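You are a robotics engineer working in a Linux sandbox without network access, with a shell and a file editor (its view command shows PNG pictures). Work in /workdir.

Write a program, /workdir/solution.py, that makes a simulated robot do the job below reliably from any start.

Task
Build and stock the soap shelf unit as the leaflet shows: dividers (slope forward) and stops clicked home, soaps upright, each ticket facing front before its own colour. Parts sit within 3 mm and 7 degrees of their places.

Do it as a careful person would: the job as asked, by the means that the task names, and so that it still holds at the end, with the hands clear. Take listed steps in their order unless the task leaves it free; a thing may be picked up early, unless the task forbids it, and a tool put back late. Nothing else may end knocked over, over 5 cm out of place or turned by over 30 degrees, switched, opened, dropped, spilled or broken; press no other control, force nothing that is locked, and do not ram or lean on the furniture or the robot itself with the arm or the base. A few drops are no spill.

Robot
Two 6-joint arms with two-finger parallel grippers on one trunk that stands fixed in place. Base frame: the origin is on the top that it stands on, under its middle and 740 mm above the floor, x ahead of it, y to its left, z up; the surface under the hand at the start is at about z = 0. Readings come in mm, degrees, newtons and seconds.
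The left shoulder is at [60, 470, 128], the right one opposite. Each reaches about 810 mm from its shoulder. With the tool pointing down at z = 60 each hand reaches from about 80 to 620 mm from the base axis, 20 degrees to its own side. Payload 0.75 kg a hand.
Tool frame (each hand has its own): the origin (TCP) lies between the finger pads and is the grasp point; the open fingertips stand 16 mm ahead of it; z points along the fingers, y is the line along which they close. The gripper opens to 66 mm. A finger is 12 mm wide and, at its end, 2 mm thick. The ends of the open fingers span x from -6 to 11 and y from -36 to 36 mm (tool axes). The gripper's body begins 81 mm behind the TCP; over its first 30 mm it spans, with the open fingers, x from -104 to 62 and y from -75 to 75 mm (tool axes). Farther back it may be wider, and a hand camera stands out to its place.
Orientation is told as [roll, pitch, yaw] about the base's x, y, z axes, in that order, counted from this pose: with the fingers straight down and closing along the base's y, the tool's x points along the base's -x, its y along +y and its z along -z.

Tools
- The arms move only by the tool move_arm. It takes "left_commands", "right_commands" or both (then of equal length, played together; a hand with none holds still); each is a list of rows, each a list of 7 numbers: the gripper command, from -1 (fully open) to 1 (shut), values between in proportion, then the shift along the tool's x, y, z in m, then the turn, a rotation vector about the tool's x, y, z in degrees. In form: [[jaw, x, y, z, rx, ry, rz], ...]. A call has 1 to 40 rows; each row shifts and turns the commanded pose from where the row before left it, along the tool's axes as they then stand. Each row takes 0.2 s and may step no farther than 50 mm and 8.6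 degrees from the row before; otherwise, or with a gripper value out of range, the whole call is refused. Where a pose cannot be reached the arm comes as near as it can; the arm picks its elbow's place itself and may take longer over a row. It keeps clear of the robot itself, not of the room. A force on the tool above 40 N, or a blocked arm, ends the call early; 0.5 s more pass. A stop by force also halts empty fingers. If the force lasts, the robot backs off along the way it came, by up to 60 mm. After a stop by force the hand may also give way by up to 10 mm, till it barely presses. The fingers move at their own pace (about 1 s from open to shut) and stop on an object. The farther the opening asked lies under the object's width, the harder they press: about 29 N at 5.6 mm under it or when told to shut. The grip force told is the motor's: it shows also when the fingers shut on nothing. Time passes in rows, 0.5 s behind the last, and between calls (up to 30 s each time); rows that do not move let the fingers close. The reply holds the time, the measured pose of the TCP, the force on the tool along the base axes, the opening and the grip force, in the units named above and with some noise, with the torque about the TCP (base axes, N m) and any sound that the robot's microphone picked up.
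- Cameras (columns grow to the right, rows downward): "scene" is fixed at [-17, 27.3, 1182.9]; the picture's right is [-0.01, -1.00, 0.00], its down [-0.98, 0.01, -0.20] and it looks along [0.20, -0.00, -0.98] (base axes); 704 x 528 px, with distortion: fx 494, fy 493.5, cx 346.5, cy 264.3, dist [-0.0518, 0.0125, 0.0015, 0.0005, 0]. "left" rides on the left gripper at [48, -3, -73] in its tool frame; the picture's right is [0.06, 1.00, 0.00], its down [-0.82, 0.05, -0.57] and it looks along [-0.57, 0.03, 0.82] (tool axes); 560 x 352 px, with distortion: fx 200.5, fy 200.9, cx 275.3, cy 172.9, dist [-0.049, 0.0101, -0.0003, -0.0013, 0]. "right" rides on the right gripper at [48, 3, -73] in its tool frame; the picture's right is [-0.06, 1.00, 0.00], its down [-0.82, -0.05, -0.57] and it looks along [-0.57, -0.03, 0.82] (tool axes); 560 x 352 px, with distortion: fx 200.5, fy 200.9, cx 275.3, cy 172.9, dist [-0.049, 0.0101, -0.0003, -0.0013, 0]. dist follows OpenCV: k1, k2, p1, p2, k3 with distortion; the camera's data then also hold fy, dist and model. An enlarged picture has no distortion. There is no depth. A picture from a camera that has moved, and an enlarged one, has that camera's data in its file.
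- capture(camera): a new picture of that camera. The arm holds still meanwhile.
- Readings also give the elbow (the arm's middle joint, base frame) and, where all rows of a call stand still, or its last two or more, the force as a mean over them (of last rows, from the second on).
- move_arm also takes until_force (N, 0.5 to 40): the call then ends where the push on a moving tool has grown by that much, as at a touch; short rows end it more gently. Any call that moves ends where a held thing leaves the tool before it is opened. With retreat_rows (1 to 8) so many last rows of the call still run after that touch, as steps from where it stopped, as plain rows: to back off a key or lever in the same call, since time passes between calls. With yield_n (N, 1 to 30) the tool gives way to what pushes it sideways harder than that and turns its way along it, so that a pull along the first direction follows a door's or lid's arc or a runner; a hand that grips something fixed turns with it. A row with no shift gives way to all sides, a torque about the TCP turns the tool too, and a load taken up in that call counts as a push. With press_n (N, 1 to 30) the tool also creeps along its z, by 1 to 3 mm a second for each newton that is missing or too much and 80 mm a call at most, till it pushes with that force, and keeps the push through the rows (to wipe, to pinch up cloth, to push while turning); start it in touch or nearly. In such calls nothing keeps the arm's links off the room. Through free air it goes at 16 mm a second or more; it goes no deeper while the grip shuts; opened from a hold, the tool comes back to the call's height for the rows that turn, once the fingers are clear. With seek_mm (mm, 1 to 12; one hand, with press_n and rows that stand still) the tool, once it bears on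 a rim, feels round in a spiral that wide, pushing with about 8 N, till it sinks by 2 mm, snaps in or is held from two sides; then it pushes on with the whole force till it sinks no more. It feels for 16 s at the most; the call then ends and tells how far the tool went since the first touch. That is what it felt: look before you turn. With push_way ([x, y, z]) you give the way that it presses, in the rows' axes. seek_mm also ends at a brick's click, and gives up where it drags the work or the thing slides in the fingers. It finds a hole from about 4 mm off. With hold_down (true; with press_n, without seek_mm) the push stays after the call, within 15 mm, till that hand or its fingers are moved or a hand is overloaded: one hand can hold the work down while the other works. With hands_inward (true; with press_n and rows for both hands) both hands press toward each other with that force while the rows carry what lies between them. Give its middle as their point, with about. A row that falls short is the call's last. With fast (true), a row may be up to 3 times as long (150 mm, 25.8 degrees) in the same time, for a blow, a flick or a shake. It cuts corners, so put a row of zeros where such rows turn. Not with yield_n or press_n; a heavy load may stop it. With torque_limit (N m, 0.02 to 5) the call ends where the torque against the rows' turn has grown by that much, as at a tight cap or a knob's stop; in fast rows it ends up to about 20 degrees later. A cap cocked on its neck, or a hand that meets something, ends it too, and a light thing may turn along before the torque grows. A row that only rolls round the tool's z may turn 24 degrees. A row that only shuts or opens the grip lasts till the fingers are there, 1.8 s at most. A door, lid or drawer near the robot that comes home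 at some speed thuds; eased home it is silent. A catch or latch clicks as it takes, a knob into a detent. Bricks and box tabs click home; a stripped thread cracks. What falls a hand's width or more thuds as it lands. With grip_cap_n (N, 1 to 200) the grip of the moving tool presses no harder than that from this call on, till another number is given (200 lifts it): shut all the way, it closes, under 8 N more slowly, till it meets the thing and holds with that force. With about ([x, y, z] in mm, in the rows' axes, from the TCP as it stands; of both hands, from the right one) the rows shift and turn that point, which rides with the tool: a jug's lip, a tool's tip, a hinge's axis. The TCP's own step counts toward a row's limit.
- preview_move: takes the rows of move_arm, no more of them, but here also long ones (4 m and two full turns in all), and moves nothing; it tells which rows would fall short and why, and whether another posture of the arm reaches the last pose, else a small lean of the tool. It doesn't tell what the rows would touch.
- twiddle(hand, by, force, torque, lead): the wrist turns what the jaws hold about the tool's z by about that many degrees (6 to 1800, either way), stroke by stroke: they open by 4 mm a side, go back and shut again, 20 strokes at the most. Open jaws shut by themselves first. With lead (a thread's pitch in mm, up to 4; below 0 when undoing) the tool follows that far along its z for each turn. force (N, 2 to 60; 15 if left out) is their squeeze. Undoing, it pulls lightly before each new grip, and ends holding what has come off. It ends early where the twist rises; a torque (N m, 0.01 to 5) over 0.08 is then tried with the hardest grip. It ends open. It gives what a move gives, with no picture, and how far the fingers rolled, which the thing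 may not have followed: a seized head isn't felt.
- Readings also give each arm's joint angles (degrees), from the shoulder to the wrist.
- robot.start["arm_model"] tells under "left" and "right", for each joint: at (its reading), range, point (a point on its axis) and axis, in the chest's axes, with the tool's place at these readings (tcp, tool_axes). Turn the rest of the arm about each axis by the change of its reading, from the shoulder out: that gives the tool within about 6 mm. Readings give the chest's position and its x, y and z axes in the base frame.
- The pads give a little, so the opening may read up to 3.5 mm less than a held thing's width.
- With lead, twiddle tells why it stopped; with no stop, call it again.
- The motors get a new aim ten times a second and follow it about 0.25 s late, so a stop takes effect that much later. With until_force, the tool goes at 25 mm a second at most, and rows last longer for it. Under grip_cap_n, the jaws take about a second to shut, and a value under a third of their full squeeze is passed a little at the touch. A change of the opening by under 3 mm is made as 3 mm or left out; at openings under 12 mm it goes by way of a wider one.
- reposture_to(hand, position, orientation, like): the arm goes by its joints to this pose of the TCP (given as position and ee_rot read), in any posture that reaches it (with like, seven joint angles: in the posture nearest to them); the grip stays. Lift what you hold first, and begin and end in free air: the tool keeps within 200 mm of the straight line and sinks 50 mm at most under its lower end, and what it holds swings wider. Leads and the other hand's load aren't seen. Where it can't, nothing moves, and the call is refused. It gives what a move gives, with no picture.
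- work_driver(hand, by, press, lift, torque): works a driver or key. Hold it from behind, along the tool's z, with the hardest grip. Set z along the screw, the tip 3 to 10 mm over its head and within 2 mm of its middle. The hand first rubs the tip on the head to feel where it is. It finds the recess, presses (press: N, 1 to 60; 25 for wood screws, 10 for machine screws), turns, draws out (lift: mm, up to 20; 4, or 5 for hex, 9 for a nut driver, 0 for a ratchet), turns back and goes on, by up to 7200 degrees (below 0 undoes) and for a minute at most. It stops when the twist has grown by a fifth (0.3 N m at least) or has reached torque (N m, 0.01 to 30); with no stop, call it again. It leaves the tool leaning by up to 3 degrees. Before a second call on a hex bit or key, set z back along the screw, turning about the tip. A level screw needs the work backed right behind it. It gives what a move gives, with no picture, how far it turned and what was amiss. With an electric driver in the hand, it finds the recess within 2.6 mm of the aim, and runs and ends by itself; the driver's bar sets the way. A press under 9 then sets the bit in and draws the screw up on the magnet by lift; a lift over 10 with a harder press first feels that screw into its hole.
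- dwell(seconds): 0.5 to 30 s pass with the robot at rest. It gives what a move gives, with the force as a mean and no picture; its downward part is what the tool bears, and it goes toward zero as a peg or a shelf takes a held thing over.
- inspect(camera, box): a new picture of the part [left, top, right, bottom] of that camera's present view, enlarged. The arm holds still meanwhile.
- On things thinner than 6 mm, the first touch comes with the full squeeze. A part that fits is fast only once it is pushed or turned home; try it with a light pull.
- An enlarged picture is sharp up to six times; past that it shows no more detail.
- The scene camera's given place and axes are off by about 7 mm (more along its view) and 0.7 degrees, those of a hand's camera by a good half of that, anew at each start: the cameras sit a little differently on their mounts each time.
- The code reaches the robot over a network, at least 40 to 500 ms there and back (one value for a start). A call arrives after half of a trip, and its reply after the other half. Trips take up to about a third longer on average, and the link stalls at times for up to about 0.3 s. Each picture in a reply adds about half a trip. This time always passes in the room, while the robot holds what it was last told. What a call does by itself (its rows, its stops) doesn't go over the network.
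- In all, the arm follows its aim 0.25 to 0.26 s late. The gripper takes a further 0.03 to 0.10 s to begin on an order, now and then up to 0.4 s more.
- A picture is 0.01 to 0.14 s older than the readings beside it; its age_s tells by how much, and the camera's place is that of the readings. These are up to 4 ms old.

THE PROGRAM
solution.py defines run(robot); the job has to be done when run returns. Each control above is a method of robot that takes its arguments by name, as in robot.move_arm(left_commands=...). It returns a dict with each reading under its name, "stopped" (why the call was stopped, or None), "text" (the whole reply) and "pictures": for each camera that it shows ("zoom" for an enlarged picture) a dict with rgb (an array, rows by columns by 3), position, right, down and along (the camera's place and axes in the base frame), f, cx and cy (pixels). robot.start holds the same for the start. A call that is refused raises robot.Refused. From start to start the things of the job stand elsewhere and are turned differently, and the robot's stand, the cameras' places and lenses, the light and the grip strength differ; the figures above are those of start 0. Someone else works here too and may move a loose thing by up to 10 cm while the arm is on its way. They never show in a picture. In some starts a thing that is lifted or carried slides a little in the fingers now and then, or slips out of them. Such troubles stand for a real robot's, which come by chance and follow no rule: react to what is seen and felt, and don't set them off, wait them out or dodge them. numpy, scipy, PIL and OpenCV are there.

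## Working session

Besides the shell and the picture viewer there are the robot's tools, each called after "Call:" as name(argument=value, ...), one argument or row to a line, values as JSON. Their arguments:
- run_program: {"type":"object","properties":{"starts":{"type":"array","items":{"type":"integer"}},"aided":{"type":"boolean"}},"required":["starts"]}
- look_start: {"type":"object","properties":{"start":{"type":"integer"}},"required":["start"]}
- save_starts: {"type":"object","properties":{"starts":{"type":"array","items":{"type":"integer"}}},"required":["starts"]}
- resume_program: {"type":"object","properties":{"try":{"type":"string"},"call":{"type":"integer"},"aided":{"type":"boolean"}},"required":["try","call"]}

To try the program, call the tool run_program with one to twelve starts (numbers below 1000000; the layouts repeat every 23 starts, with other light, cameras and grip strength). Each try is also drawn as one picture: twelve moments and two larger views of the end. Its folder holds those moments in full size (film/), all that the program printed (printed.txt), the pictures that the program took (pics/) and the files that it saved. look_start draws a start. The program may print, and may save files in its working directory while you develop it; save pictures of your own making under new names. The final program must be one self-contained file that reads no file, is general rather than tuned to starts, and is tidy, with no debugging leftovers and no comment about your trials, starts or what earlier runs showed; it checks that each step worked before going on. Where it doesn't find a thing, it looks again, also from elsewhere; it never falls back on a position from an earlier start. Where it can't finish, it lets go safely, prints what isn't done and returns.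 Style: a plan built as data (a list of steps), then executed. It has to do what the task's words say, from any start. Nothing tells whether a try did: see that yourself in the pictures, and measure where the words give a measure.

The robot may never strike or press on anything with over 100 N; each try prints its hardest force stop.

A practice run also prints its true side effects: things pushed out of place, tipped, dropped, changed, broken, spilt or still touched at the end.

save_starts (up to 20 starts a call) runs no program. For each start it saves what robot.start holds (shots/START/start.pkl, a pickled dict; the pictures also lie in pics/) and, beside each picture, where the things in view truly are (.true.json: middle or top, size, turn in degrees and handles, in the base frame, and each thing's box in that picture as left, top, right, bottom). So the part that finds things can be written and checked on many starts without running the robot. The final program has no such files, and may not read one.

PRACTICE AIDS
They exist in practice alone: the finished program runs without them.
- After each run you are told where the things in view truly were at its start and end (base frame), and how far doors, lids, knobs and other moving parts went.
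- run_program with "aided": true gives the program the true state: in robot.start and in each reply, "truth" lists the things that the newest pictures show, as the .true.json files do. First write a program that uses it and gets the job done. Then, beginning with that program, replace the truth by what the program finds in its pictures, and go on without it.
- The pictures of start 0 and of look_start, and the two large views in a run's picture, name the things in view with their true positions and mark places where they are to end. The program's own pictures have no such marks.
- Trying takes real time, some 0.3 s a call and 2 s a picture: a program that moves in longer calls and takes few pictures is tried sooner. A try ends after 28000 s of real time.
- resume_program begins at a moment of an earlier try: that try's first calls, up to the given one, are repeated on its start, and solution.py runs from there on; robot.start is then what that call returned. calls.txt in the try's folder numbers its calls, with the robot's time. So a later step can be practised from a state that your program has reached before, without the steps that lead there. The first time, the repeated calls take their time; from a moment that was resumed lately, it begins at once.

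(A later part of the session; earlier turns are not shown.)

```bash
cd /workdir && cat src/g_arm.py src/h_room.py
```

```text
# ---------------------------------------------------------------- moving one arm

WIDEST = 66.0
UP = np.array([0.0, 0.0, 1.0])


class Trouble(Exception):
    """Something did not come out as planned."""


def tool_at(position, yaw=0.0, tilt=0.0):
    """A tool frame pointing down; a tilt leans the wrist toward the hand camera's side."""
    return frame(position, turn(2, yaw) @ turn(1, -tilt) @ DOWN)


def raised(t, height):
    return shifted(t, height * UP)


class Arm:
    """One arm, led ahead of its wanted joint angles by as much as friction holds each joint back."""

    # Each joint's lead in degrees: for its way, for its way times its load, for its load, and a constant.
    LEADS = np.array([[0.14, 0, 0, 0], [0.6, 0.05, -0.15, -0.25], [0.42, 0, -0.08, 0],
                      [0.15, 0, -0.55, 0], [0.2, 0.05, -0.5, 0], [0.23, 0, 0, 0]])
    LEAD_SPREAD = np.array([[0.03, 0, 0, 0.03], [0.12, 0.02, 0.03, 0.15], [0.07, 0.01, 0.03, 0.15],
                            [0.03, 0.05, 0.15, 0.04], [0.04, 0.08, 0.15, 0.05], [0.04, 0, 0, 0.04]])
    LEAD_DRIFT = np.array([0.02, 0.06, 0.06, 0.02, 0.04, 0.02])
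    SCATTER = np.array([0.1, 0.17, 0.17, 0.12, 0.15, 0.15])
    STIFFNESS = np.array([0.75, 4.2, 5.8, 1.3, 1.3, 0.18])
    CHOICES = [np.flatnonzero([number >> joint & 1 for joint in range(6)]) for number in range(1, 64)]
    LONGEST = 598.0

    def __init__(self, robot, survey, side):
        self.robot, self.survey, self.side = robot, survey, side
        self.shoulder = survey.shoulders[side]
        self.outward = 1 if side == "left" else -1
        self.read(robot.start)
        self.aim, self.opening = self.q.copy(), WIDEST
        self.leads, self.lead_doubt = self.LEADS.copy(), np.array([np.diag(row ** 2) for row in self.LEAD_SPREAD])
        self.load = self.grip = None
        self.parked = self.aim_known = self.clicked = False

    def read(self, reply):
        self.reply = reply
        self.width = reply[self.side + "_gripper_width"]
        self.q = joints_for(self.shoulder, tool_reading(reply, self.side))

    @property
    def tool(self):
        return self.survey.tool(self.side, self.q)

    @property
    def point(self):
        """The point of the tool that matters: the foot of what it holds, or else the pads."""
        return PINCH if self.load is None else self.load.pose[:3, 3]

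    def span(self, tool):
        return np.linalg.norm(tool[:3, 3] - HAND * tool[:3, 2] - self.shoulder)

    def joints(self, tool):
        """Joint readings for a tool frame, leaned outward about the point as far as the arm's length asks."""
        pivot = frame(apply(tool, self.point))
        axis = unit(np.cross(pivot[:3, 3] - self.shoulder, UP))
        low, high, leaned = 0.0, 70.0, tool
        for _ in range(12 if self.span(tool) > self.LONGEST else 0):
            lean = (low + high) / 2
            leaned = pivot @ twist(np.r_[0, 0, 0, lean * axis]) @ inverse(pivot) @ tool
            low, high = (lean, high) if self.span(leaned) > self.LONGEST else (low, lean)
        return self.survey.joints(self.side, leaned)

    def lead_terms(self, q, way):
        load, way = gravity_torques(self.shoulder, q), np.broadcast_to(way, 6)
        return np.stack([way, way * np.abs(load), load, np.ones(6)], 1)

    def led(self, q, way):
        """The command under which the joints arrive at q, each moving its way (-1 to 1)."""
        return q + np.sum(self.leads * self.lead_terms(q, way), 1)

    def learn_leads(self, q, way):
        """Improve the leads from how far the joints came to rest off q."""
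        self.lead_doubt[:, 3, 3] += self.LEAD_DRIFT ** 2
        for joint, terms in enumerate(self.lead_terms(q, way)):
            if way[joint]:
                doubt = self.lead_doubt[joint]
                gain = doubt @ terms / (terms @ doubt @ terms + 0.2 ** 2)
                self.leads[joint] += gain * np.clip(q[joint] - self.q[joint], -0.7, 0.7)
                doubt -= np.outer(gain, terms @ doubt)

    def line(self, tools, step, start=None):
        """Joint angles along the straight ways through some tool frames."""
        path, start = [], self.tool if start is None else start
        for tool in tools:
            count = int(np.linalg.norm(tool[:3, 3] - start[:3, 3]) / step) + 1
            path += [self.joints(between(start, tool, (i + 1) / count)) for i in range(count)]
            start = tool
        return path

    def rows(self, aims):
        """The rows that take the command through these joint angles."""
        rows, last = [], self.aim
        for aim in aims:
            for count in itertools.count(1):
                tools = [chain(self.shoulder, last + (aim - last) * i / count)[0] for i in range(count + 1)]
                steps = np.array([untwist(inverse(a) @ b) for a, b in zip(tools, tools[1:])])
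                if np.linalg.norm(steps[:, :3], axis=1).max() < 40 and np.linalg.norm(steps[:, 3:], axis=1).max() < 8.4:
                    break
            jaw = 1 - 2 * self.opening / WIDEST
            rows += [[jaw, *(step[:3] / 1000).tolist(), *step[3:].tolist()] for step in steps]
            last = aim
        return rows

    def command(self, aims, **options):
        """Send the command through these joint angles; False if the robot cut the move short."""
        rows, self.parked = self.rows(aims), False
        for first in range(0, len(rows), 40):
            try:
                self.read(self.robot.move_arm(**{self.side + "_commands": rows[first:first + 40]}, **options))
            except self.robot.Refused as refusal:
                self.aim, self.aim_known = self.q.copy(), False
                raise Trouble(f"a move was refused: {refusal}") from refusal
            heard = str(self.reply.get("heard", ""))
            self.clicked = "snap" in heard or (self.clicked and "pop" not in heard)
            if self.reply["stopped"] or "out of reach" in self.reply["text"]:
                self.aim, self.aim_known = self.q.copy(), False
                self.lead_doubt[:, 3, 3] += (5 * self.LEAD_DRIFT) ** 2
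                return False
        self.aim = aims[-1]
        return True

    def follow(self, path, free=True):
        """Move through joint angles. In free air, learn the leads from where the joints come to rest."""
        aims, last, way = [], self.q, np.zeros(6)
        for q in path:
            moving = np.abs(q - last) > 0.02
            turned = np.where(moving, np.sign(q - last), way)
            if np.any((turned != way)[1:3]):
                aims.append(self.led(last, 0.8 * turned + 0.2 * way))
            last, way = q, turned
            aims.append(self.led(q, way))
        if not self.command(aims + aims[-1:] * (2 if np.abs(last - self.q).max() > 12 else 0)):
            raise Trouble(f"the {self.side} arm was stopped: {self.reply['stopped'] or 'out of reach'}")
        if free:
            self.learn_leads(last, way)

    def go(self, *tools, step=10.0, free=True):
        self.follow(self.line(tools, step), free)

    def miss(self, tool):
        """Shift of the point and turn, in the robot's axes, still wanting to a tool frame."""
        now = self.tool
        turned = Rotation.from_matrix(tool[:3, :3] @ now[:3, :3].T).as_rotvec(degrees=True)
        return np.r_[apply(tool, self.point) - apply(now, self.point), turned]

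    def slopes(self):
        """Shift of the point and turn of the tool for a degree of each joint."""
        tool, points, axes = chain(self.shoulder, self.survey.true_joints(self.side, self.q))
        return np.vstack([np.radians(np.cross(axes, apply(tool, self.point) - points)).T, axes.T])

    def correction(self, tool, slack):
        """The small move of as few joints as pays, toward a tool frame."""
        slopes, miss, best = self.slopes() / slack[:, None], self.miss(tool) / slack, (np.inf, None)
        for joints in self.CHOICES:
            step = np.zeros(6)
            step[joints] = np.linalg.lstsq(slopes[:, joints], miss, rcond=None)[0]
            cost = np.sum((slopes @ step - miss) ** 2) + np.sum((slopes[:, joints] * self.SCATTER[joints]) ** 2)
            if cost < best[0]:
                best = (cost, step)
        return self.q + best[1]

    def settle(self, tool, slack, free=True):
        """Correct until the tool is at a frame, within a slack for each shift and turn that grows with each try."""
        slack = np.array(slack, float)
        for attempt in range(10):
            if np.all(np.abs(self.miss(tool)) < slack * (1 + 0.15 * attempt)):
                break
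            self.follow([self.correction(tool, slack)], free)

    def push(self, newtons):
        """Bear straight down on what the point rests on."""
        torques = -newtons * np.degrees(self.slopes()[2]) / 1000
        self.command([self.led(self.q, np.clip(torques, -1, 1)) + torques / self.STIFFNESS] * 2)

    def rest(self):
        """Take the lead out of the command, so that the arm stays where it is without pressing."""
        self.command([self.led(self.q, 0)])

    def set_jaw(self, opening, **options):
        """Work the fingers until they stand still."""
        self.opening = float(np.clip(opening, 0, WIDEST))
        for _ in range(4):
            width = self.width
            self.command([self.aim] * 2, **options)
            if abs(self.width - width) < 0.4 or abs(self.width - opening) < 0.6:
                break

    def pin_aim(self):
        """Rows are steps from a command that is not told, so give the command once outright."""
        tool = chain(self.shoulder, self.aim)[0]
        angles = Rotation.from_matrix(tool[:3, :3] @ DOWN).as_euler("xyz", degrees=True)
        with contextlib.suppress(self.robot.Refused):
            self.read(self.robot.reposture_to(hand=self.side, position=tool[:3, 3].tolist(), orientation=angles.tolist()))
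            self.leads[:, 3] = self.LEADS[:, 3]
        self.aim_known = True

    def park(self):
        """Draw the hand up and in, then swing it out to its own side."""
        if not self.parked:
            rest = joints_for(self.shoulder, tool_at((300, 520 * self.outward, 260), 10 * self.outward))
            lift = self.line([raised(self.tool, max(0.0, 150 - apply(self.tool, self.point)[2]))], 25)
            self.follow(lift + [np.r_[lift[-1][0], rest[1:5], lift[-1][5]], rest], self.aim_known)
            self.parked = True
        if not self.aim_known:
            self.pin_aim()
# ---------------------------------------------------------------- what stands where

@dataclass(eq=False)
class Part:
    """A part with its holder (a fixture, a hand or the table) and its frame in the holder's."""
    shape: Shape
    holder: str
    pose: np.ndarray
    home: bool = False

    @property
    def upright(self):
        return self.pose[2, 2] > 0.9

    def is_near(self, pose):
        """Whether a frame in the holder's has its middle about where the part's is, and rests in the same way."""
        middles = apply(self.pose, self.shape.middle) - apply(pose, self.shape.middle)
        return np.linalg.norm(middles) < 12 and abs(self.pose[2, :3] @ pose[2, :3]) > 0.9


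FIXTURES = {"base": BASE, "rack": RACK}
HOLDERS = ("base", "rack", "table")
HERE = np.eye(4)
BACKDROP = (block((-900, 900), (-900, 900), (300, 350), "table", edges=False), HERE)


def racked_parts():
    rows = [(DIVIDER, x, 0.0) for x in RACK_DIVIDER_XS]
    rows += [(shape, x, y) for shape, x in ((FRONT_STOP, RACK_FRONT_STOP_X), (BACK_STOP, RACK_BACK_STOP_X)) for y in LANES]
    rows += [(TICKETS[colour], 0.0, y) for colour, y in zip(("orange", "green", "pink"), LANES)]
    return [Part(shape, "rack", flat(x, y, 0, RACK_FLOOR)) for shape, x, y in rows]


def keep_outs(base, rack):
    """Room left to the other kit beside the rack, the leaflet behind the base, the camera's pole and the arms' feet."""
    def space(xs, ys, zs):
        return block(xs, ys, zs, "table", spacing=1e3)

    foot = max(190.0, apply(inverse(base) @ rack, RACK.corners)[:, 0].max() + 15)
    leaflet = wedge("table", (90, (foot + 54, foot + 250), (-230, 230)), (260, (foot + 156, foot + 250), (-230, 230)), spacing=1e3)
    return [(space((-50, 330), (112, 250), (0, 94)), rack), (space((-50, 330), (138, 700), (0, 122)), rack), (leaflet, base),
            (space((-25, 25), (-25, 25), (0, 1200)), HERE), (space((-45, 45), (-45, 45), (0, 25)), HERE)] + [
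            (space((-100, 115), (y - 55, y + 55), (0, 160)), HERE) for y in (-470, 470)]


class Room:
    """The robot's picture of the bench, kept up to date from its cameras."""

    def __init__(self, robot):
        self.robot = robot
        self.survey = Survey(robot.start)
        self.arms = {side: Arm(robot, self.survey, side) for side in SIDES}
        self.parts = racked_parts()
        self.surroundings = []

    def frame_of(self, holder):
        if holder in self.arms:
            return self.arms[holder].tool
        return self.survey.fixture(holder) if holder in FIXTURES else HERE

    def pose_of(self, part):
        return self.frame_of(part.holder) @ part.pose

    def occupant(self, holder, pose):
        return next((part for part in self.parts if part.holder == holder and distance(part.pose, pose) < 12), None)

    def spares(self, shape):
        """The parts of a shape that stand somewhere and are not yet home."""
        return [part for part in self.parts if part.shape is shape and part.holder in HOLDERS and not part.home]

    def lose(self, part):
        """Forget where a part is."""
        if part.holder in self.arms:
            self.arms[part.holder].load = None
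        self.parts.remove(part)

    def bodies_on(self, holder, without=None):
        """A holder's own body and its parts, in the holder's frame."""
        own = [(FIXTURES[holder], HERE)] if holder in FIXTURES else []
        return own + [body for part in self.parts if part.holder == holder and part is not without
                      for body in placed(part.shape, part.pose)]

    def bodies(self, holders=HOLDERS, without=None):
        return [body for holder in holders if holder in self.survey.fixtures or holder not in FIXTURES
                for body in moved(self.frame_of(holder), self.bodies_on(holder, without))]

    def obstacles(self, without=None):
        return Obstacles([(TABLE, HERE)] + self.bodies(without=without) + self.surroundings)

    def hand_screens(self, camera, without=None):
        """The fingers and what they hold, in their own camera's frame."""
        if camera not in self.arms:
            return []
        bodies = fingers(self.arms[camera].width) + self.bodies_on(camera, without)
        return moved(inverse(self.survey.mount(camera)), bodies)

    def capture(self, camera):
        picture = Picture(self.robot.capture(camera=camera)["pictures"][camera])
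        if camera in self.arms:
            self.arms[camera].q = self.survey.stance(camera, picture)[0]
        return picture

    def zoom(self, camera, picture, points, margin=6):
        """An enlarged picture of the points (camera's frame) of a wide one."""
        pixels = picture.project(points)
        low = np.clip(pixels.min(0) - margin, 0, picture.size - 24)
        high = np.clip(pixels.max(0) + margin, low + 24, picture.size)
        return Picture(self.robot.inspect(camera=camera, box=[int(v) for v in (*low, *high)])["pictures"]["zoom"])

    def zoom_on(self, camera, wide, solid, pose, margin):
        return self.zoom(camera, wide, apply(inverse(self.survey.camera(camera, wide)) @ pose, solid.corners), margin)

    def fit_fixture(self, camera, picture, name, near=None):
        """Fit a fixture with its parts, beginning where it is expected or at a frame in the room."""
        guess, doubt = self.survey.predict(camera, picture, name)
        others = self.bodies([holder for holder in HOLDERS if holder != name])
        scenery = [(TABLE, HERE)] + moved(inverse(self.frame_of(name)), others)
        start = None if near is None else inverse(self.survey.camera(camera, picture)) @ near
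        return fit_edges(picture, guess, 4 * doubt, self.bodies_on(name), scenery, self.hand_screens(camera),
                         reaches_for(picture, guess, doubt), start)

    def fit_part(self, camera, picture, part, doubt, pose=None):
        """Fit one part, expected at a frame in the room; the fit's frame is given in the room, too."""
        pose, view = self.pose_of(part) if pose is None else pose, self.survey.camera(camera, picture)
        scenery = moved(inverse(self.pose_of(part)), [(TABLE, HERE)] + self.bodies(without=part))
        guess = inverse(view) @ pose
        fit = fit_edges(picture, guess, doubt, placed(part.shape, HERE), scenery, self.hand_screens(camera, part))
        return replace(fit, pose=view @ fit.pose)

    def fit_resting(self, camera, picture, part, pose, shift, rise=1.2, lean=0.15):
        """Fit a part that may have shifted and turned on what it rests on, from a frame in the room."""
        level = inverse(pose) @ frame(apply(pose, part.shape.middle))
        return self.fit_part(camera, picture, part, carried(spread((shift, shift, rise), (lean, lean, shift)), level), pose)

    def agreement(self, camera, picture, part, pose):
        """How well a coloured part, at a frame in the room, accounts for its colour thereabouts (0 to 1)."""
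        seen, colour = inverse(self.survey.camera(camera, picture)), part.shape.material
        corners = picture.project(apply(seen @ pose, part.shape.solids[0].corners))
        margin = 0.2 * np.ptp(corners, axis=0).max()
        low, high = np.maximum(corners.min(0) - margin, 0), np.minimum(corners.max(0) + margin, picture.size - 1)
        pixels = np.stack(np.meshgrid(*np.linspace(low, high, 48).T), -1).reshape(-1, 2)
        rays, like = unit(picture.rays(pixels)), picture.sample(pixels, picture.likeness[colour])
        own, tones = cast(rays, placed(part.shape, seen @ pose))
        other, beyond = cast(rays, moved(seen, self.bodies(without=part)) + self.hand_screens(camera, part))
        inside = (own < other) & (tones // 2 == TONE_INDEX[colour] // 2)
        outside = ~inside & ((own < other) | ~np.isin(beyond // 2 * 2, [TONE_INDEX[name] for name in (colour, "wood", "unsure")]))
        due = np.maximum(like, 1 - 0.7 * picture.sample(pixels, picture.glare))
        return np.sum(like * inside) / (np.sum(due * inside + like * outside) + 20) * np.all(high > low)

    def shows(self, camera, picture, part, fit):
        """Whether a part's fit is good enough to say that it is there."""
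        return fit.share > 0.4 and (part.shape.kind != "soap" or fit.share + self.agreement(camera, picture, part, fit.pose) > 1)

    def sees_foot(self, side, picture):
        """Whether nothing hides the foot of the part in a hand from its camera."""
        part, seen = self.arms[side].load, inverse(self.survey.camera(side, picture))
        corners = part.shape.solids[0].corners
        foot = apply(inverse(self.survey.mount(side)) @ part.pose, corners[corners[:, 2] < 1])
        return np.all(cast(unit(foot), moved(seen, self.bodies()))[0] > np.linalg.norm(foot, axis=1))

    def fit_held(self, side, picture, held, play):
        """Fit the part in a hand, with its frames given in the tool, and tell whether it has moved between the pads.
        The play is how far it may have: along its foot, up or down, and in degrees."""
        arm, mount = self.arms[side], self.survey.mount(side)
        part, view, up = arm.load, self.survey.camera(side, picture), arm.tool[2, :3]
        pinch = inverse(held) @ frame(PINCH, turn(1, math.degrees(math.atan2(up[0], up[2]))))
        scenery = moved(inverse(view @ inverse(mount) @ held), [(TABLE, HERE)] + self.bodies())
        screens = moved(inverse(mount), fingers(arm.width, FINGER if part.shape.kind == "soap" else FINGER_SEEN[:1]))

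        def fit_within(guess, doubt):
            return fit_edges(picture, guess, carried(doubt, pinch), placed(part.shape, HERE), scenery, screens)

        pose = fit_within(inverse(mount) @ held, spread((0.05, 0.7, 0.05), (0.3, 0.05, 0.6))).pose
        kept, slid = (fit_within(pose, spread((play[0], 0.15, play[1]), (0.1, play[2], 0.1)) * scale) for scale in (0.03, 1))
        has_slid = slid.proof > max(kept.proof + 0.2, 0.55)
        fit = slid if has_slid else kept
        return replace(fit, pose=mount @ fit.pose), has_slid

    def fit_fingers(self, side, wide):
        """Learn how the camera sits on the hand from the fingertips."""
        model, mount = fingers(self.arms[side].width, FINGER_SEEN), self.survey.mount(side)
        tips = np.concatenate([apply(pose, solid.corners[solid.corners[:, 2] > 0]) for solid, pose in model])
        picture = self.zoom(side, wide, apply(inverse(mount), tips), 40)
        guess, doubt = self.survey.predict(side, picture, "fingers")
        fits = [fit_edges(picture, guess, doubt, model, [BACKDROP], [], (24, 16, 10, 6, 4, 3, 2, 2), guess @ frame((x, y, 0)))
                for x, y in ((0, 0), (4, 0), (-4, 0), (0, 4), (0, -4))]
        fit = max(fits, key=lambda fit: fit.seen)
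        if fit.share > 0.6:
            self.survey.add(side, picture, "fingers", fit)
        return fit

    def look(self, side, name):
        """The frame of a fixture (or the table) as this hand's camera sees it now, and the picture."""
        picture = self.capture(side)
        if name not in FIXTURES:
            return HERE, picture
        fit = self.fit_fixture(side, picture, name)
        if fit.share < 0.33:
            raise Trouble(f"the {name} is not where it was")
        self.survey.add(side, picture, name, fit)
        return self.survey.camera(side, picture) @ fit.pose, picture

    def first_look(self, side):
        """Find the base in the picture of a hand camera that is still far off; its lanes look alike."""
        picture = self.capture(side)
        self.fit_fingers(side, picture)
        base = self.survey.fixture("base")
        _, match = find_base(picture, inverse(base) @ self.survey.camera(side, picture), Grid((-140, -180), (140, 180), 2),
                             np.arange(-12, 13, 2), 70, self.hand_screens(side))
        fits = [self.fit_fixture(side, picture, "base", base @ match @ flat(0, y)) for y in LANES]
        fit = max(fits, key=lambda fit: fit.share * fit.seen ** 0.25)
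        if fit.share < 0.55:
            raise Trouble(f"the {side} hand's camera does not find the base")
        self.survey.add(side, picture, "base", fit)

    def confirm_fixture(self, camera, wide, name, pose=None):
        """Whether a closer look shows a fixture where it is thought to be, or else about at a new frame."""
        state = self.survey.state()
        if pose is None:
            self.survey.loosen(name, 2.0, 0.5)
        else:
            self.survey.set_fixture(name, pose)
        picture = self.zoom_on(camera, wide, FIXTURES[name], self.frame_of(name), 14)
        fit = self.fit_fixture(camera, picture, name)
        if fit.share > 0.4:
            self.survey.add(camera, picture, name, fit)
        else:
            self.survey.restore(state)
        return fit.share > 0.4

    def find_fixture(self, camera, name):
        """Whether a new picture shows a fixture: where it was, where its pattern is, or not far from where it was."""
        wide, known = self.capture(camera), name in self.survey.fixtures
        view = self.survey.camera(camera, wide)
        if not (known and self.confirm_fixture(camera, wide, name)):
            _, pose = (find_base(wide, view, BENCH, np.arange(-20, 21, 2), screens=self.hand_screens(camera))
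                       if name == "base" else find_rack(wide, view))
            if not any(self.confirm_fixture(camera, wide, name, each) for each in [pose] + known * [self.frame_of(name)]):
                return False
        if self.survey.fixtures == set(FIXTURES):
            self.surroundings = keep_outs(self.frame_of("base"), self.frame_of("rack"))
        return True

    def open_table(self, camera, picture):
        """The pixels in which loose things can be on the table."""
        view, (width, height) = self.survey.camera(camera, picture), picture.size
        rays = picture.rays(np.dstack(np.meshgrid(np.arange(0.0, width, 4), np.arange(0.0, height, 4)))) @ view[:3, :3].T
        points = view[:3, 3] + rays * ((40 - view[2, 3]) / np.minimum(rays[..., 2:], -1e-3))
        free = (np.abs(points[..., 0] - 260) < 340) & (points[..., 1] > -680)
        free &= apply(inverse(self.frame_of("rack")), points)[..., 1] < 100
        free = cv2.resize(free.astype(np.float32), (width, height))
        for solid, pose in self.bodies((*FIXTURES, *SIDES)):
            if apply(inverse(view) @ pose, solid.corners)[:, 2].min() > 20:
                free *= 1 - filled(outline(picture, inverse(view) @ pose, solid), picture.size)
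        return free

    def soap_among(self, camera, wide, shape, guesses):
        """The soap that a closer look shows at one of some frames, if any. One that stands is likelier."""
        picture, best = self.zoom_on(camera, wide, shape.solids[0], guesses[0], 50) if camera == "scene" else wide, (0.9, None)
        for guess in guesses:
            part = Part(shape, "table", guess)
            fit = self.fit_resting(camera, picture, part, guess, 8, rise=3)
            part.pose = slid_on_level(guess, fit.pose, shape.middle)
            score = self.agreement(camera, picture, part, fit.pose) + fit.share / 2 + 0.05 * part.upright
            best = max(best, (score, part), key=lambda scored: scored[0])
        return best[1]

    def find_soaps(self, camera):
        """Bring the soaps on the table up to date from a new picture."""
        wide = self.capture(camera)
        view, free = self.survey.camera(camera, wide), self.open_table(camera, wide)
        for colour, shape in SOAPS.items():
            unseen, new = [part for part in self.parts if part.shape is shape and part.holder == "table"], []
            for guesses in soap_patches(wide, view, wide.likeness[colour] * free, shape):
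                same = [part for part in unseen if any(map(part.is_near, guesses))]
                if same:
                    unseen.remove(same[0])
                else:
                    new.append(self.soap_among(camera, wide, shape, guesses))
            for part in filter(None, new):
                if sum(other.shape is shape for other in self.parts) >= 2 and unseen:
                    self.parts.remove(unseen.pop(int(np.argmin([distance(part.pose, other.pose) for other in unseen]))))
                self.parts.append(part)
```

```bash
cd /workdir && cat src/i_planning.py src/j_handling.py
```

```text
# ---------------------------------------------------------------- choosing hands, grips and ways

@dataclass(frozen=True, eq=False)
class Grip:
    """A way to hold a part by its top: the width held, how far down, the openings before and after, the squeeze."""
    yaw: float
    width: float
    depth: float
    approach: float
    release: float
    newtons: float
    cost: float
    tool: np.ndarray = None

    def holds(self, width):
        return max(self.width - 4, 0.7) < width < self.width + 2


@dataclass(frozen=True, eq=False)
class Place:
    """Where a part is to be put, in any one of some rests. It comes in by the points of its way (x, z)
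    and is lined up at the second; where it is held up, it is tried at further offsets (x, y)."""
    holder: str
    pose: np.ndarray
    way: tuple
    offsets: tuple
    rests: tuple = (HERE,)


@dataclass(frozen=True, eq=False)
class Hop:
    part: Part
    side: str
    grip: Grip
    place: Place
    rest: np.ndarray
    cost: float

    @property
    def goal(self):
        return self.place.pose @ self.rest


def cheapest(hops):
    return min(filter(None, hops), key=lambda hop: hop.cost, default=None)


def spot_of(place):
    return (place.holder, *np.round(place.pose[:2, 3]))


TILTS = (-32, -24, -16, -10, -5, 0, 5, 10, 16, 24, 32, 40)
RIGHTING_TILTS = (-90, -70, -55, -45, 50, 60, 70, 90)
EITHER_FACE = (HERE, flat(0, 0, 180))
ONTO_TABLE = ((0, 40), (0, 16), (0, 0)), ((0, 0),)


@functools.cache
def grips_for(shape):
    """Grips on a part's top: across a plate's faces, or either way across a soap, which is squeezed gently.
    The steep grips near a soap's middle serve both while it lies and when it has been stood up."""
    if shape.kind == "soap":
        wide, narrow = Grip(0, shape.length, 17, WIDEST, shape.length + 5, 11, 0), Grip(90, shape.thickness, 17, 48, shape.thickness + 7, 11, 0.6)
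        shallow = replace(wide, depth=6, approach=61, release=shape.length + 3, cost=2)
        kinds = [*itertools.product((wide, shallow, narrow), TILTS),
                 *itertools.product((replace(kind, depth=33, release=kind.approach, cost=12) for kind in (wide, narrow)), RIGHTING_TILTS)]
    else:
        kinds = itertools.product([Grip(90, shape.thickness, 22 if shape is DIVIDER else 14, 16, 13, 200, 0)], TILTS)
    # Leaned away from its camera, the hand sees no side of what it holds.
    return [replace(kind, tool=tool_at((shape.height - kind.depth) * UP, kind.yaw + about, tilt) @ frame(-PINCH),
                    cost=kind.cost + (tilt / 16) ** 2 + min(max(-tilt, 0) / 5, 3) * (0.9 if shape.kind == "soap" else 0.3))
            for kind, tilt in kinds for about in (0, 180)]


def posture_cost(arm, tool, rise, firm):
    """How ill a tool frame, and the same one raised, suits an arm; inf beyond its reach. A stretched arm pushes askew."""
    span = max(arm.span(tool) + 4, arm.span(raised(tool, rise)))
    if span > arm.LONGEST:
        return np.inf
    q = arm.survey.joints(arm.side, tool)
    spare = min(np.min(q - JOINT_LOW), np.min(JOINT_HIGH - q), q[4] - 20)
    stretch = (max(span - 570, 0) / 25) ** 2 + firm * (max(arm.span(tool) - 545, 0) / 11) ** 2
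    return np.inf if spare < 6 else stretch + max(25 - spare, 0) / 15 + (q[5] / 150) ** 2


def crowding_cost(obstacles, tool, opening):
    """How near the hand comes to other things; inf where it would do more than brush them with a fingertip."""
    tips = obstacles.clearance(moved(tool, fingers(opening, FINGER[:1])), 5.0)
    rest = obstacles.clearance(moved(tool, fingers(opening, FINGER[1:])), 12.0) - 4
    body = obstacles.clearance([(solid, tool) for solid in HAND_BODY], 24.0) - 8
    return np.inf if min(tips + 3, rest, body) < 0 else 4 * (1 - min(tips / 5, tips, rest / 8, body / 16)) ** 2


class Planner:
    """Chooses the next carry toward a place: straight there, or to a halt from which it can be gripped anew."""

    RELAY = 7.0

    def __init__(self, room):
        self.room = room
        self.mishaps = collections.Counter()

    def costs(self, part, pose, rise, taking, firm=False):
        """The cost of each hand and grip that a part is or could be in, while it stands at a frame in the room."""
        obstacles, costs = self.room.obstacles(part), {}
        holds = itertools.product(SIDES, grips_for(part.shape))
        for side, grip in [(part.holder, self.room.arms[part.holder].grip)] if part.holder in SIDES else holds:
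            cost = posture_cost(self.room.arms[side], pose @ grip.tool, rise, firm)
            if cost < np.inf:
                cost += crowding_cost(obstacles, pose @ grip.tool, grip.approach if taking else grip.release)
            if cost < np.inf:
                costs[side, grip] = cost + grip.cost / 2
        return costs

    def arrivals(self, part, place, firm=False):
        """The costs at a place, for each of its rests."""
        pose = self.room.frame_of(place.holder) @ place.pose
        return [self.costs(part, pose @ rest, place.way[1][1], False, firm) for rest in place.rests]

    def best_hop(self, part, place, departures, arrivals):
        return cheapest(Hop(part, *key, place, rest, departures[key] + cost + 3 * (self.mishaps[part, key[0]] + self.mishaps[key]))
                        for rest, costs in zip(place.rests, arrivals) for key, cost in costs.items() if key in departures)

    def free_spots(self, part):
        """The best few spots of the table, between the arms, on which a part has room."""
        obstacles, worth = Obstacles(self.room.bodies(without=part) + self.room.surroundings), {}
        for x, y in itertools.product(range(110, 260, 25), range(-330, 121, 30)):
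            room = obstacles.clearance(placed(part.shape, flat(x, y)), 45.0)
            if room > 14:
                worth[x, y] = room - abs(y) / 6 - abs(x - 150) / 10
        spots = []
        for spot in sorted(worth, key=worth.get, reverse=True):
            if len(spots) < 5 and all(math.dist(spot, other) > 45 for other in spots):
                spots.append(spot)
        return spots

    def halts_for(self, part, slots):
        """Where a part can be gripped anew: a plate in a free slot, a soap on the table."""
        if part.shape.kind != "soap":
            return slots
        return [Place("table", flat(*spot, yaw), *ONTO_TABLE, EITHER_FACE) for spot in self.free_spots(part) for yaw in (0, 90)]

    def beds_for(self, part):
        """Where a soap that lies awkwardly has room to be laid anew."""
        obstacles = Obstacles(self.room.bodies(without=part) + self.room.surroundings)
        lie = shifted(part.pose, apply(part.pose, part.shape.middle) * (-1, -1, 0))
        beds = [flat(*spot, yaw) for spot in self.free_spots(part) for yaw in range(0, 360, 45)]
        return [Place("table", bed, *ONTO_TABLE, (lie,)) for bed in beds if obstacles.clearance(placed(part.shape, bed @ lie), 9) > 8]

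    def relay(self, part, departures, halts, arrivals):
        """The first carry of the cheapest way, by one of the halts, to one of the places whose costs are given."""
        hops = []
        for halt in halts:
            if first := self.best_hop(part, halt, departures, self.arrivals(part, halt)):
                onward = self.costs(part, self.room.frame_of(halt.holder) @ first.goal, 15, True)
                second = cheapest(self.best_hop(part, place, onward, costs) for place, costs in arrivals.items())
                hops.append(second and replace(first, cost=first.cost + second.cost + self.RELAY))
        return cheapest(hops)

    def next_hop(self, parts, place, slots):
        """The first carry of the cheapest way to bring one of the parts to a place."""
        departures = {part: self.costs(part, self.room.pose_of(part), 15, True) for part in parts}
        arrivals = {part: self.arrivals(part, place, part.shape.clicks) for part in parts}
        hop = cheapest(self.best_hop(part, place, departures[part], arrivals[part]) for part in parts if part.upright)
        if not hop or hop.cost > self.RELAY:
            hop = cheapest([hop] + [self.relay(part, departures[part], self.halts_for(part, slots), {place: arrivals[part]})
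                                    for part in parts])
        for part in parts:
            if not (hop or part.upright):
                stands = {halt: self.arrivals(part, halt) for halt in self.halts_for(part, slots)}
                hop = self.relay(part, departures[part], self.beds_for(part), stands)
        if not hop:
            raise Trouble("no hand reaches both the part and its place")
        return hop

    def onward_hop(self, arm, place, slots):
        """The best carry for a part already in a hand, if any: to its place, or else to a halt."""
        part, hops = arm.load, []
        for each in [place] + self.halts_for(part, slots):
            arrivals = self.arrivals(part, each, each is place and part.shape.clicks)
            surplus = self.RELAY * (each is not place) + 5 * self.mishaps[part, spot_of(each)]
            hops.append(self.best_hop(part, each, {(arm.side, arm.grip): surplus}, arrivals))
        return cheapest(hops)

    def route(self, arm, goal):
        """Joint angles up, across as low as is clear of everything, and down to a tool frame."""
        obstacles, start = self.room.obstacles(), arm.tool
        bodies = hand(max(arm.width, arm.opening)) + self.room.bodies_on(arm.side)
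        heights = [apply(tool, arm.point)[2] for tool in (start, goal)]
        best = (-np.inf, None)
        lowest = min(heights) if distance(start, goal) < 80 else max(min(heights), SOAPS["green"].height + 20)
        for level in np.arange(lowest, max(*heights, 220) + 30, 15):
            up, over = (raised(tool, max(level - height, 0)) for tool, height in zip((start, goal), heights))
            a, b = arm.joints(up), arm.joints(over)
            count = int(max(distance(up, over) / 15, np.abs(b - a).max() / 8)) + 1
            room = 18.0
            for q in np.linspace(a, b, count + 1):
                tool = self.room.survey.tool(arm.side, q)
                room = min(obstacles.clearance(moved(tool, bodies), room), apply(tool, arm.point)[2] - 10)
                if room <= best[0]:
                    break
            if room > best[0] + 1:
                best = (room, arm.line([up], 20) + [a, b, b] + arm.line([goal], 25, over))
            if best[0] >= 17:
                break
        return best[1]
# ---------------------------------------------------------------- taking and putting

ANY_PLAY, PLAY_ALONG = (1.5, 4.0, 2.5), (4.0, 0.4, 0.4)
IN_SLOT = (0.5, 1.0, 1.5)


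def squared(held, width_axis):
    """A held part's frame in the tool, with the faces that the fingers press on set true between them."""
    across = held[:3, width_axis] * np.sign(held[1, width_axis])
    true = twist(np.r_[0, 0, 0, np.degrees(np.cross(across, (0, 1, 0)))])
    held = frame(PINCH) @ true @ frame(-PINCH) @ held
    return shifted(held, (0, -held[1, 3], 0))


class Handler:
    """Moves the hands about and picks parts up, looking before each grip."""

    VIEWS = ((0, 70, 140, -80, 10), (-20, 80, 125, 0, 0), (-30, 70, 125, -45, 20))
    LOOKOUTS = (("right", 130, -60), ("right", 130, -280), ("right", 300, -400), ("right", 300, -170), ("left", 290, 40), ("left", 110, 170))
    AT_GRIP = (0.9, 0.9, 1.6, 1.3, 1.3, 0.8)

    def __init__(self, room, planner):
        self.room, self.planner = room, planner

    def park(self):
        for arm in self.room.arms.values():
            arm.park()

    def travel(self, arm, goal):
        for other in self.room.arms.values():
            if other is not arm or not arm.aim_known:
                other.park()
        arm.follow(self.planner.route(arm, goal))

    def cameras(self):
        """Cameras to search with in turn: the scene camera over the clear bench, then both from each lookout of a hand."""
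        self.park()
        yield "scene"
        for side, x, y in self.LOOKOUTS:
            self.travel(self.room.arms[side], tool_at((x, y, 230)))
            yield from (side, "scene")

    def calibrate(self, arm):
        """Learn how an arm and its camera truly stand from a few views of the base."""
        for number, (x, y, z, yaw, tilt) in enumerate(self.VIEWS):
            self.travel(arm, tool_at(self.room.frame_of("base")[:3, 3] + (x, y * arm.outward, z), yaw * arm.outward, tilt))
            if number == 0:
                self.room.first_look(arm.side)
            else:
                self.room.look(arm.side, "base")

    def locate(self, arm, part, doubt):
        """A resting part's frame as the hand's camera sees it; a soap may be off by some mm of doubt."""
        holder, picture = self.room.look(arm.side, part.holder)
        if part.shape.kind != "soap":
            return holder @ part.pose
        fit = self.room.fit_resting(arm.side, picture, part, holder @ part.pose, doubt)
        if not self.room.shows(arm.side, picture, part, fit):
            self.room.lose(part)
            self.room.find_soaps(arm.side)
            raise Trouble("a soap is not where it was")
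        part.pose = slid_on_level(part.pose, inverse(holder) @ fit.pose, part.shape.middle)
        return raised(holder @ part.pose, (fit.pose - holder @ part.pose)[2, 3])

    def seek(self, hop, haunts):
        """Look whether a lost part stands in one of the fixtures' places between which it was carried."""
        arm, part = self.room.arms[hop.side], hop.part
        for name, pose in haunts:
            if name in FIXTURES and not self.room.occupant(name, pose):
                part.holder, part.pose, part.home = name, pose, False
                self.travel(arm, raised(self.room.pose_of(part) @ hop.grip.tool, hop.grip.depth + 40))
                holder, picture = self.room.look(arm.side, name)
                slack = (4, 4, 4) if part.shape.kind == "soap" else IN_SLOT
                fit = self.room.fit_resting(arm.side, picture, part, holder @ pose, *slack)
                if self.room.shows(arm.side, picture, part, fit):
                    part.pose = inverse(holder) @ fit.pose if part.shape.kind == "soap" else pose
                    self.room.parts.append(part)
                    return

    def lay_down(self, arm):
        """Lower a part that cannot be stood anywhere onto the table, as it hangs, and let go of it."""
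        part, obstacles = arm.load, self.room.obstacles()
        corners = apply(self.room.pose_of(part), part.shape.solids[0].corners)
        lowest = np.r_[corners[:, :2].mean(0), corners[:, 2].min() - 1]
        tools = [shifted(arm.tool, np.r_[spot, 0] - lowest) for spot in self.planner.free_spots(part)]
        if not tools:
            raise Trouble("the table has no free spot")
        tool = min(tools, key=lambda tool: posture_cost(arm, tool, 40, False) + crowding_cost(obstacles, tool, WIDEST))
        self.travel(arm, raised(tool, 40))
        with contextlib.suppress(Trouble):
            arm.go(tool, step=5, free=False)
        arm.rest()
        arm.set_jaw(arm.width + 12)
        self.room.lose(part)
        arm.go(raised(arm.tool, 60), free=False)

    def take(self, hop):
        arm, part, grip = self.room.arms[hop.side], hop.part, hop.grip
        above = grip.depth + 12
        arm.opening = grip.approach
        self.travel(arm, raised(self.room.pose_of(part) @ grip.tool, above + 16))
        tool = self.locate(arm, part, 6 if part.holder == "table" else 2) @ grip.tool
        arm.go(raised(tool, above))
        tool = self.locate(arm, part, 2.5) @ grip.tool
        arm.settle(raised(tool, above), (1.5, 1.5, 3, 1.5, 1.5, 1.5))
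        arm.go(tool, step=8)
        pose = self.locate(arm, part, 1)
        arm.settle(pose @ grip.tool, self.AT_GRIP)
        if part.holder in FIXTURES:
            self.room.survey.loosen(part.holder, *((1.5, 0.5) if part.holder == "rack" else (0.3, 0.15)))
        self.shut_on(arm, part, grip, pose)
        arm.go(raised(arm.tool, 8), raised(arm.tool, 18), step=6, free=False)
        self.check_grip(arm)

    def shut_on(self, arm, part, grip, pose):
        """Grip a part that stands at a frame in the room."""
        arm.rest()
        before = arm.tool
        arm.set_jaw(0, grip_cap_n=grip.newtons)
        if not grip.holds(arm.width):
            self.room.lose(part)
            raise Trouble(f"the fingers missed a {part.shape.kind}")
        part.holder, part.home, arm.load, arm.grip = arm.side, False, part, grip
        part.pose = squared(inverse(between(before, arm.tool, 0.5)) @ pose, int(grip.width == part.shape.length))

    def check_grip(self, arm):
        """Make sure that the part is still held."""
        part = arm.load
        if not arm.grip.holds(arm.width):
            self.room.lose(part)
            raise Trouble(f"a {part.shape.kind} slipped out")

    def check_seat(self, arm, wide, play=ANY_PLAY):
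        """See how the part sits in the fingers, and tell whether that is plainly as it was.
        If it has swivelled far, the carry has to be planned anew."""
        part, mount = arm.load, self.room.survey.mount(arm.side)
        picture = self.room.zoom(arm.side, wide, apply(inverse(mount) @ part.pose, part.shape.solids[0].corners), 22)
        fit, has_slid = self.room.fit_held(arm.side, picture, part.pose, play)
        if fit.proof > 0.5:
            part.pose = fit.pose
        elif part.shape.kind == "soap":
            swivelled = {angle: frame(PINCH, turn(1, angle)) @ frame(-PINCH) @ part.pose for angle in range(-72, 73, 4)}
            scores = {angle: self.room.agreement(arm.side, wide, part, arm.tool @ held) for angle, held in swivelled.items()}
            if max(scores.values()) > scores[0] + 0.08:
                part.pose = self.room.fit_held(arm.side, wide, swivelled[max(scores, key=scores.get)], play)[0].pose
        if np.linalg.norm(untwist(arm.grip.tool @ part.pose)[3:]) > 10:
            arm.grip = replace(arm.grip, tool=inverse(part.pose))
            raise Trouble(f"a {part.shape.kind} has swivelled in the fingers")
        return fit.proof > 0.5 and not has_slid


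class Placing:
    """One go at standing a held part in a place."""

    PUSHES = (12, 18, 24, 29, 34)
    AT_GATE = (1.1, 1.1, 2.5, 1.0, 1.0, 0.7)
    AT_REST = (1.0, 0.8, 1.6, 1.5, 1.5, 1.5)

    def __init__(self, handler, hop, final):
        self.handler, self.room, self.final = handler, handler.room, final
        self.arm, self.part, self.place = self.room.arms[hop.side], hop.part, hop.place
        self.goal, self.rest = hop.goal, hop.rest
        self.holder, self.offset = self.room.frame_of(hop.place.holder), (0, 0)

    def tool(self, x, z):
        """The tool's frame with the part at a point of its way."""
        return self.holder @ self.place.pose @ flat(*self.offset) @ frame((x, 0, z)) @ self.rest @ inverse(self.part.pose)

    def height(self):
        return -self.arm.miss(self.tool(0, 0))[2]

    def look(self):
        self.handler.check_grip(self.arm)
        self.holder, picture = self.room.look(self.arm.side, self.place.holder)
        return picture

    def feel_to(self, x, z):
        """Make a move that something may hold up."""
        with contextlib.suppress(Trouble):
            self.arm.go(self.tool(x, z), step=5, free=False)
        if not self.arm.clicked:
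            self.handler.check_grip(self.arm)

    def sits_still(self):
        """Whether a new look gives no reason to doubt how the part sits in the fingers."""
        picture = self.look()
        return not self.room.sees_foot(self.arm.side, picture) or self.handler.check_seat(self.arm, picture)

    def regrip(self):
        """The camera sees a held plate only on edge. So stand it on its foot beside the slot and grip it anew:
        then just its place along the foot is left to be seen."""
        arm, part = self.arm, self.part
        top = FIXTURES[self.place.holder].corners[:, 2].max() - self.place.pose[2, 3]
        self.offset = (-8 if part.shape is BACK_STOP else 8, 0)
        arm.go(self.tool(*self.place.way[1]))
        self.feel_to(0, top - 1)
        arm.push(5)
        arm.rest()
        standing = slid_on_level(self.tool(0, top) @ part.pose, self.room.pose_of(part), (0, 0, 0))
        arm.set_jaw(arm.grip.release)
        with contextlib.suppress(Trouble):
            arm.go(standing @ arm.grip.tool, free=False)
        self.handler.shut_on(arm, part, arm.grip, standing)
        self.handler.check_seat(arm, self.look(), PLAY_ALONG)
        self.feel_to(*self.place.way[1])

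    def seat_plate(self):
        """Enter the slot; a plate that has to click is pushed, harder each time, until it does."""
        arm, click = self.arm, self.final and self.part.shape.clicks
        self.feel_to(*self.place.way[-1])
        if self.height() > 3.5 or self.final:
            arm.push(5)
        for newtons in self.PUSHES if click else ():
            if arm.clicked or not -4 < self.height() < 5.5:
                break
            arm.push(newtons)
        entered = self.height() < 3.5
        arm.rest()
        return arm.clicked or (entered and not click)

    def lower_soap(self):
        """Go down stage by stage, as long as nothing holds the soap up."""
        for x, z in self.place.way[2:]:
            self.feel_to(x, z)
            self.look()
            if self.height() > z + 4.5:
                return False
        self.offset = (0, 0)
        self.arm.settle(self.tool(*self.place.way[-1]), self.AT_REST, free=False)
        self.arm.rest()
        return self.height() < 6

    def lead_in(self):
        start, gate = self.place.way[:2]
        soap = self.part.shape.kind == "soap"
        self.handler.travel(self.arm, self.tool(*start))
        self.arm.clicked = False
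        for number, offset in enumerate(self.place.offsets):
            steady = self.sits_still()
            self.arm.go(self.tool(*start), self.tool(*gate))
            steady &= self.sits_still()
            if not soap and (not steady or number % 3 == 2):
                self.regrip()
            self.offset = offset
            self.arm.settle(self.tool(*gate), self.AT_GATE)
            if self.lower_soap() if soap else self.seat_plate():
                return
            self.feel_to(*gate)
            self.arm.go(self.tool(*start))
        raise Trouble(f"a {self.part.shape.kind} does not go into its place")

    def carry_out(self):
        """Stand the part in its place and let go. Unless it has clicked, see that it stays there."""
        arm, part = self.arm, self.part
        self.lead_in()
        arm.set_jaw(arm.grip.release)
        part.holder, part.pose, part.home, arm.load = self.place.holder, self.goal, arm.clicked or self.final, None
        if part.holder in FIXTURES:
            self.room.survey.loosen(part.holder, 0.3, 0.15)
        tool = arm.tool
        arm.go(raised(tool, 14), raised(tool, arm.grip.depth + 22), step=8, free=False)
        if part.shape.kind == "soap":
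            self.handler.locate(arm, part, 2)
        elif part.home and not arm.clicked:
            holder, picture = self.room.look(arm.side, part.holder)
            part.home = self.room.fit_resting(arm.side, picture, part, holder @ part.pose, *IN_SLOT).share > 0.4
```

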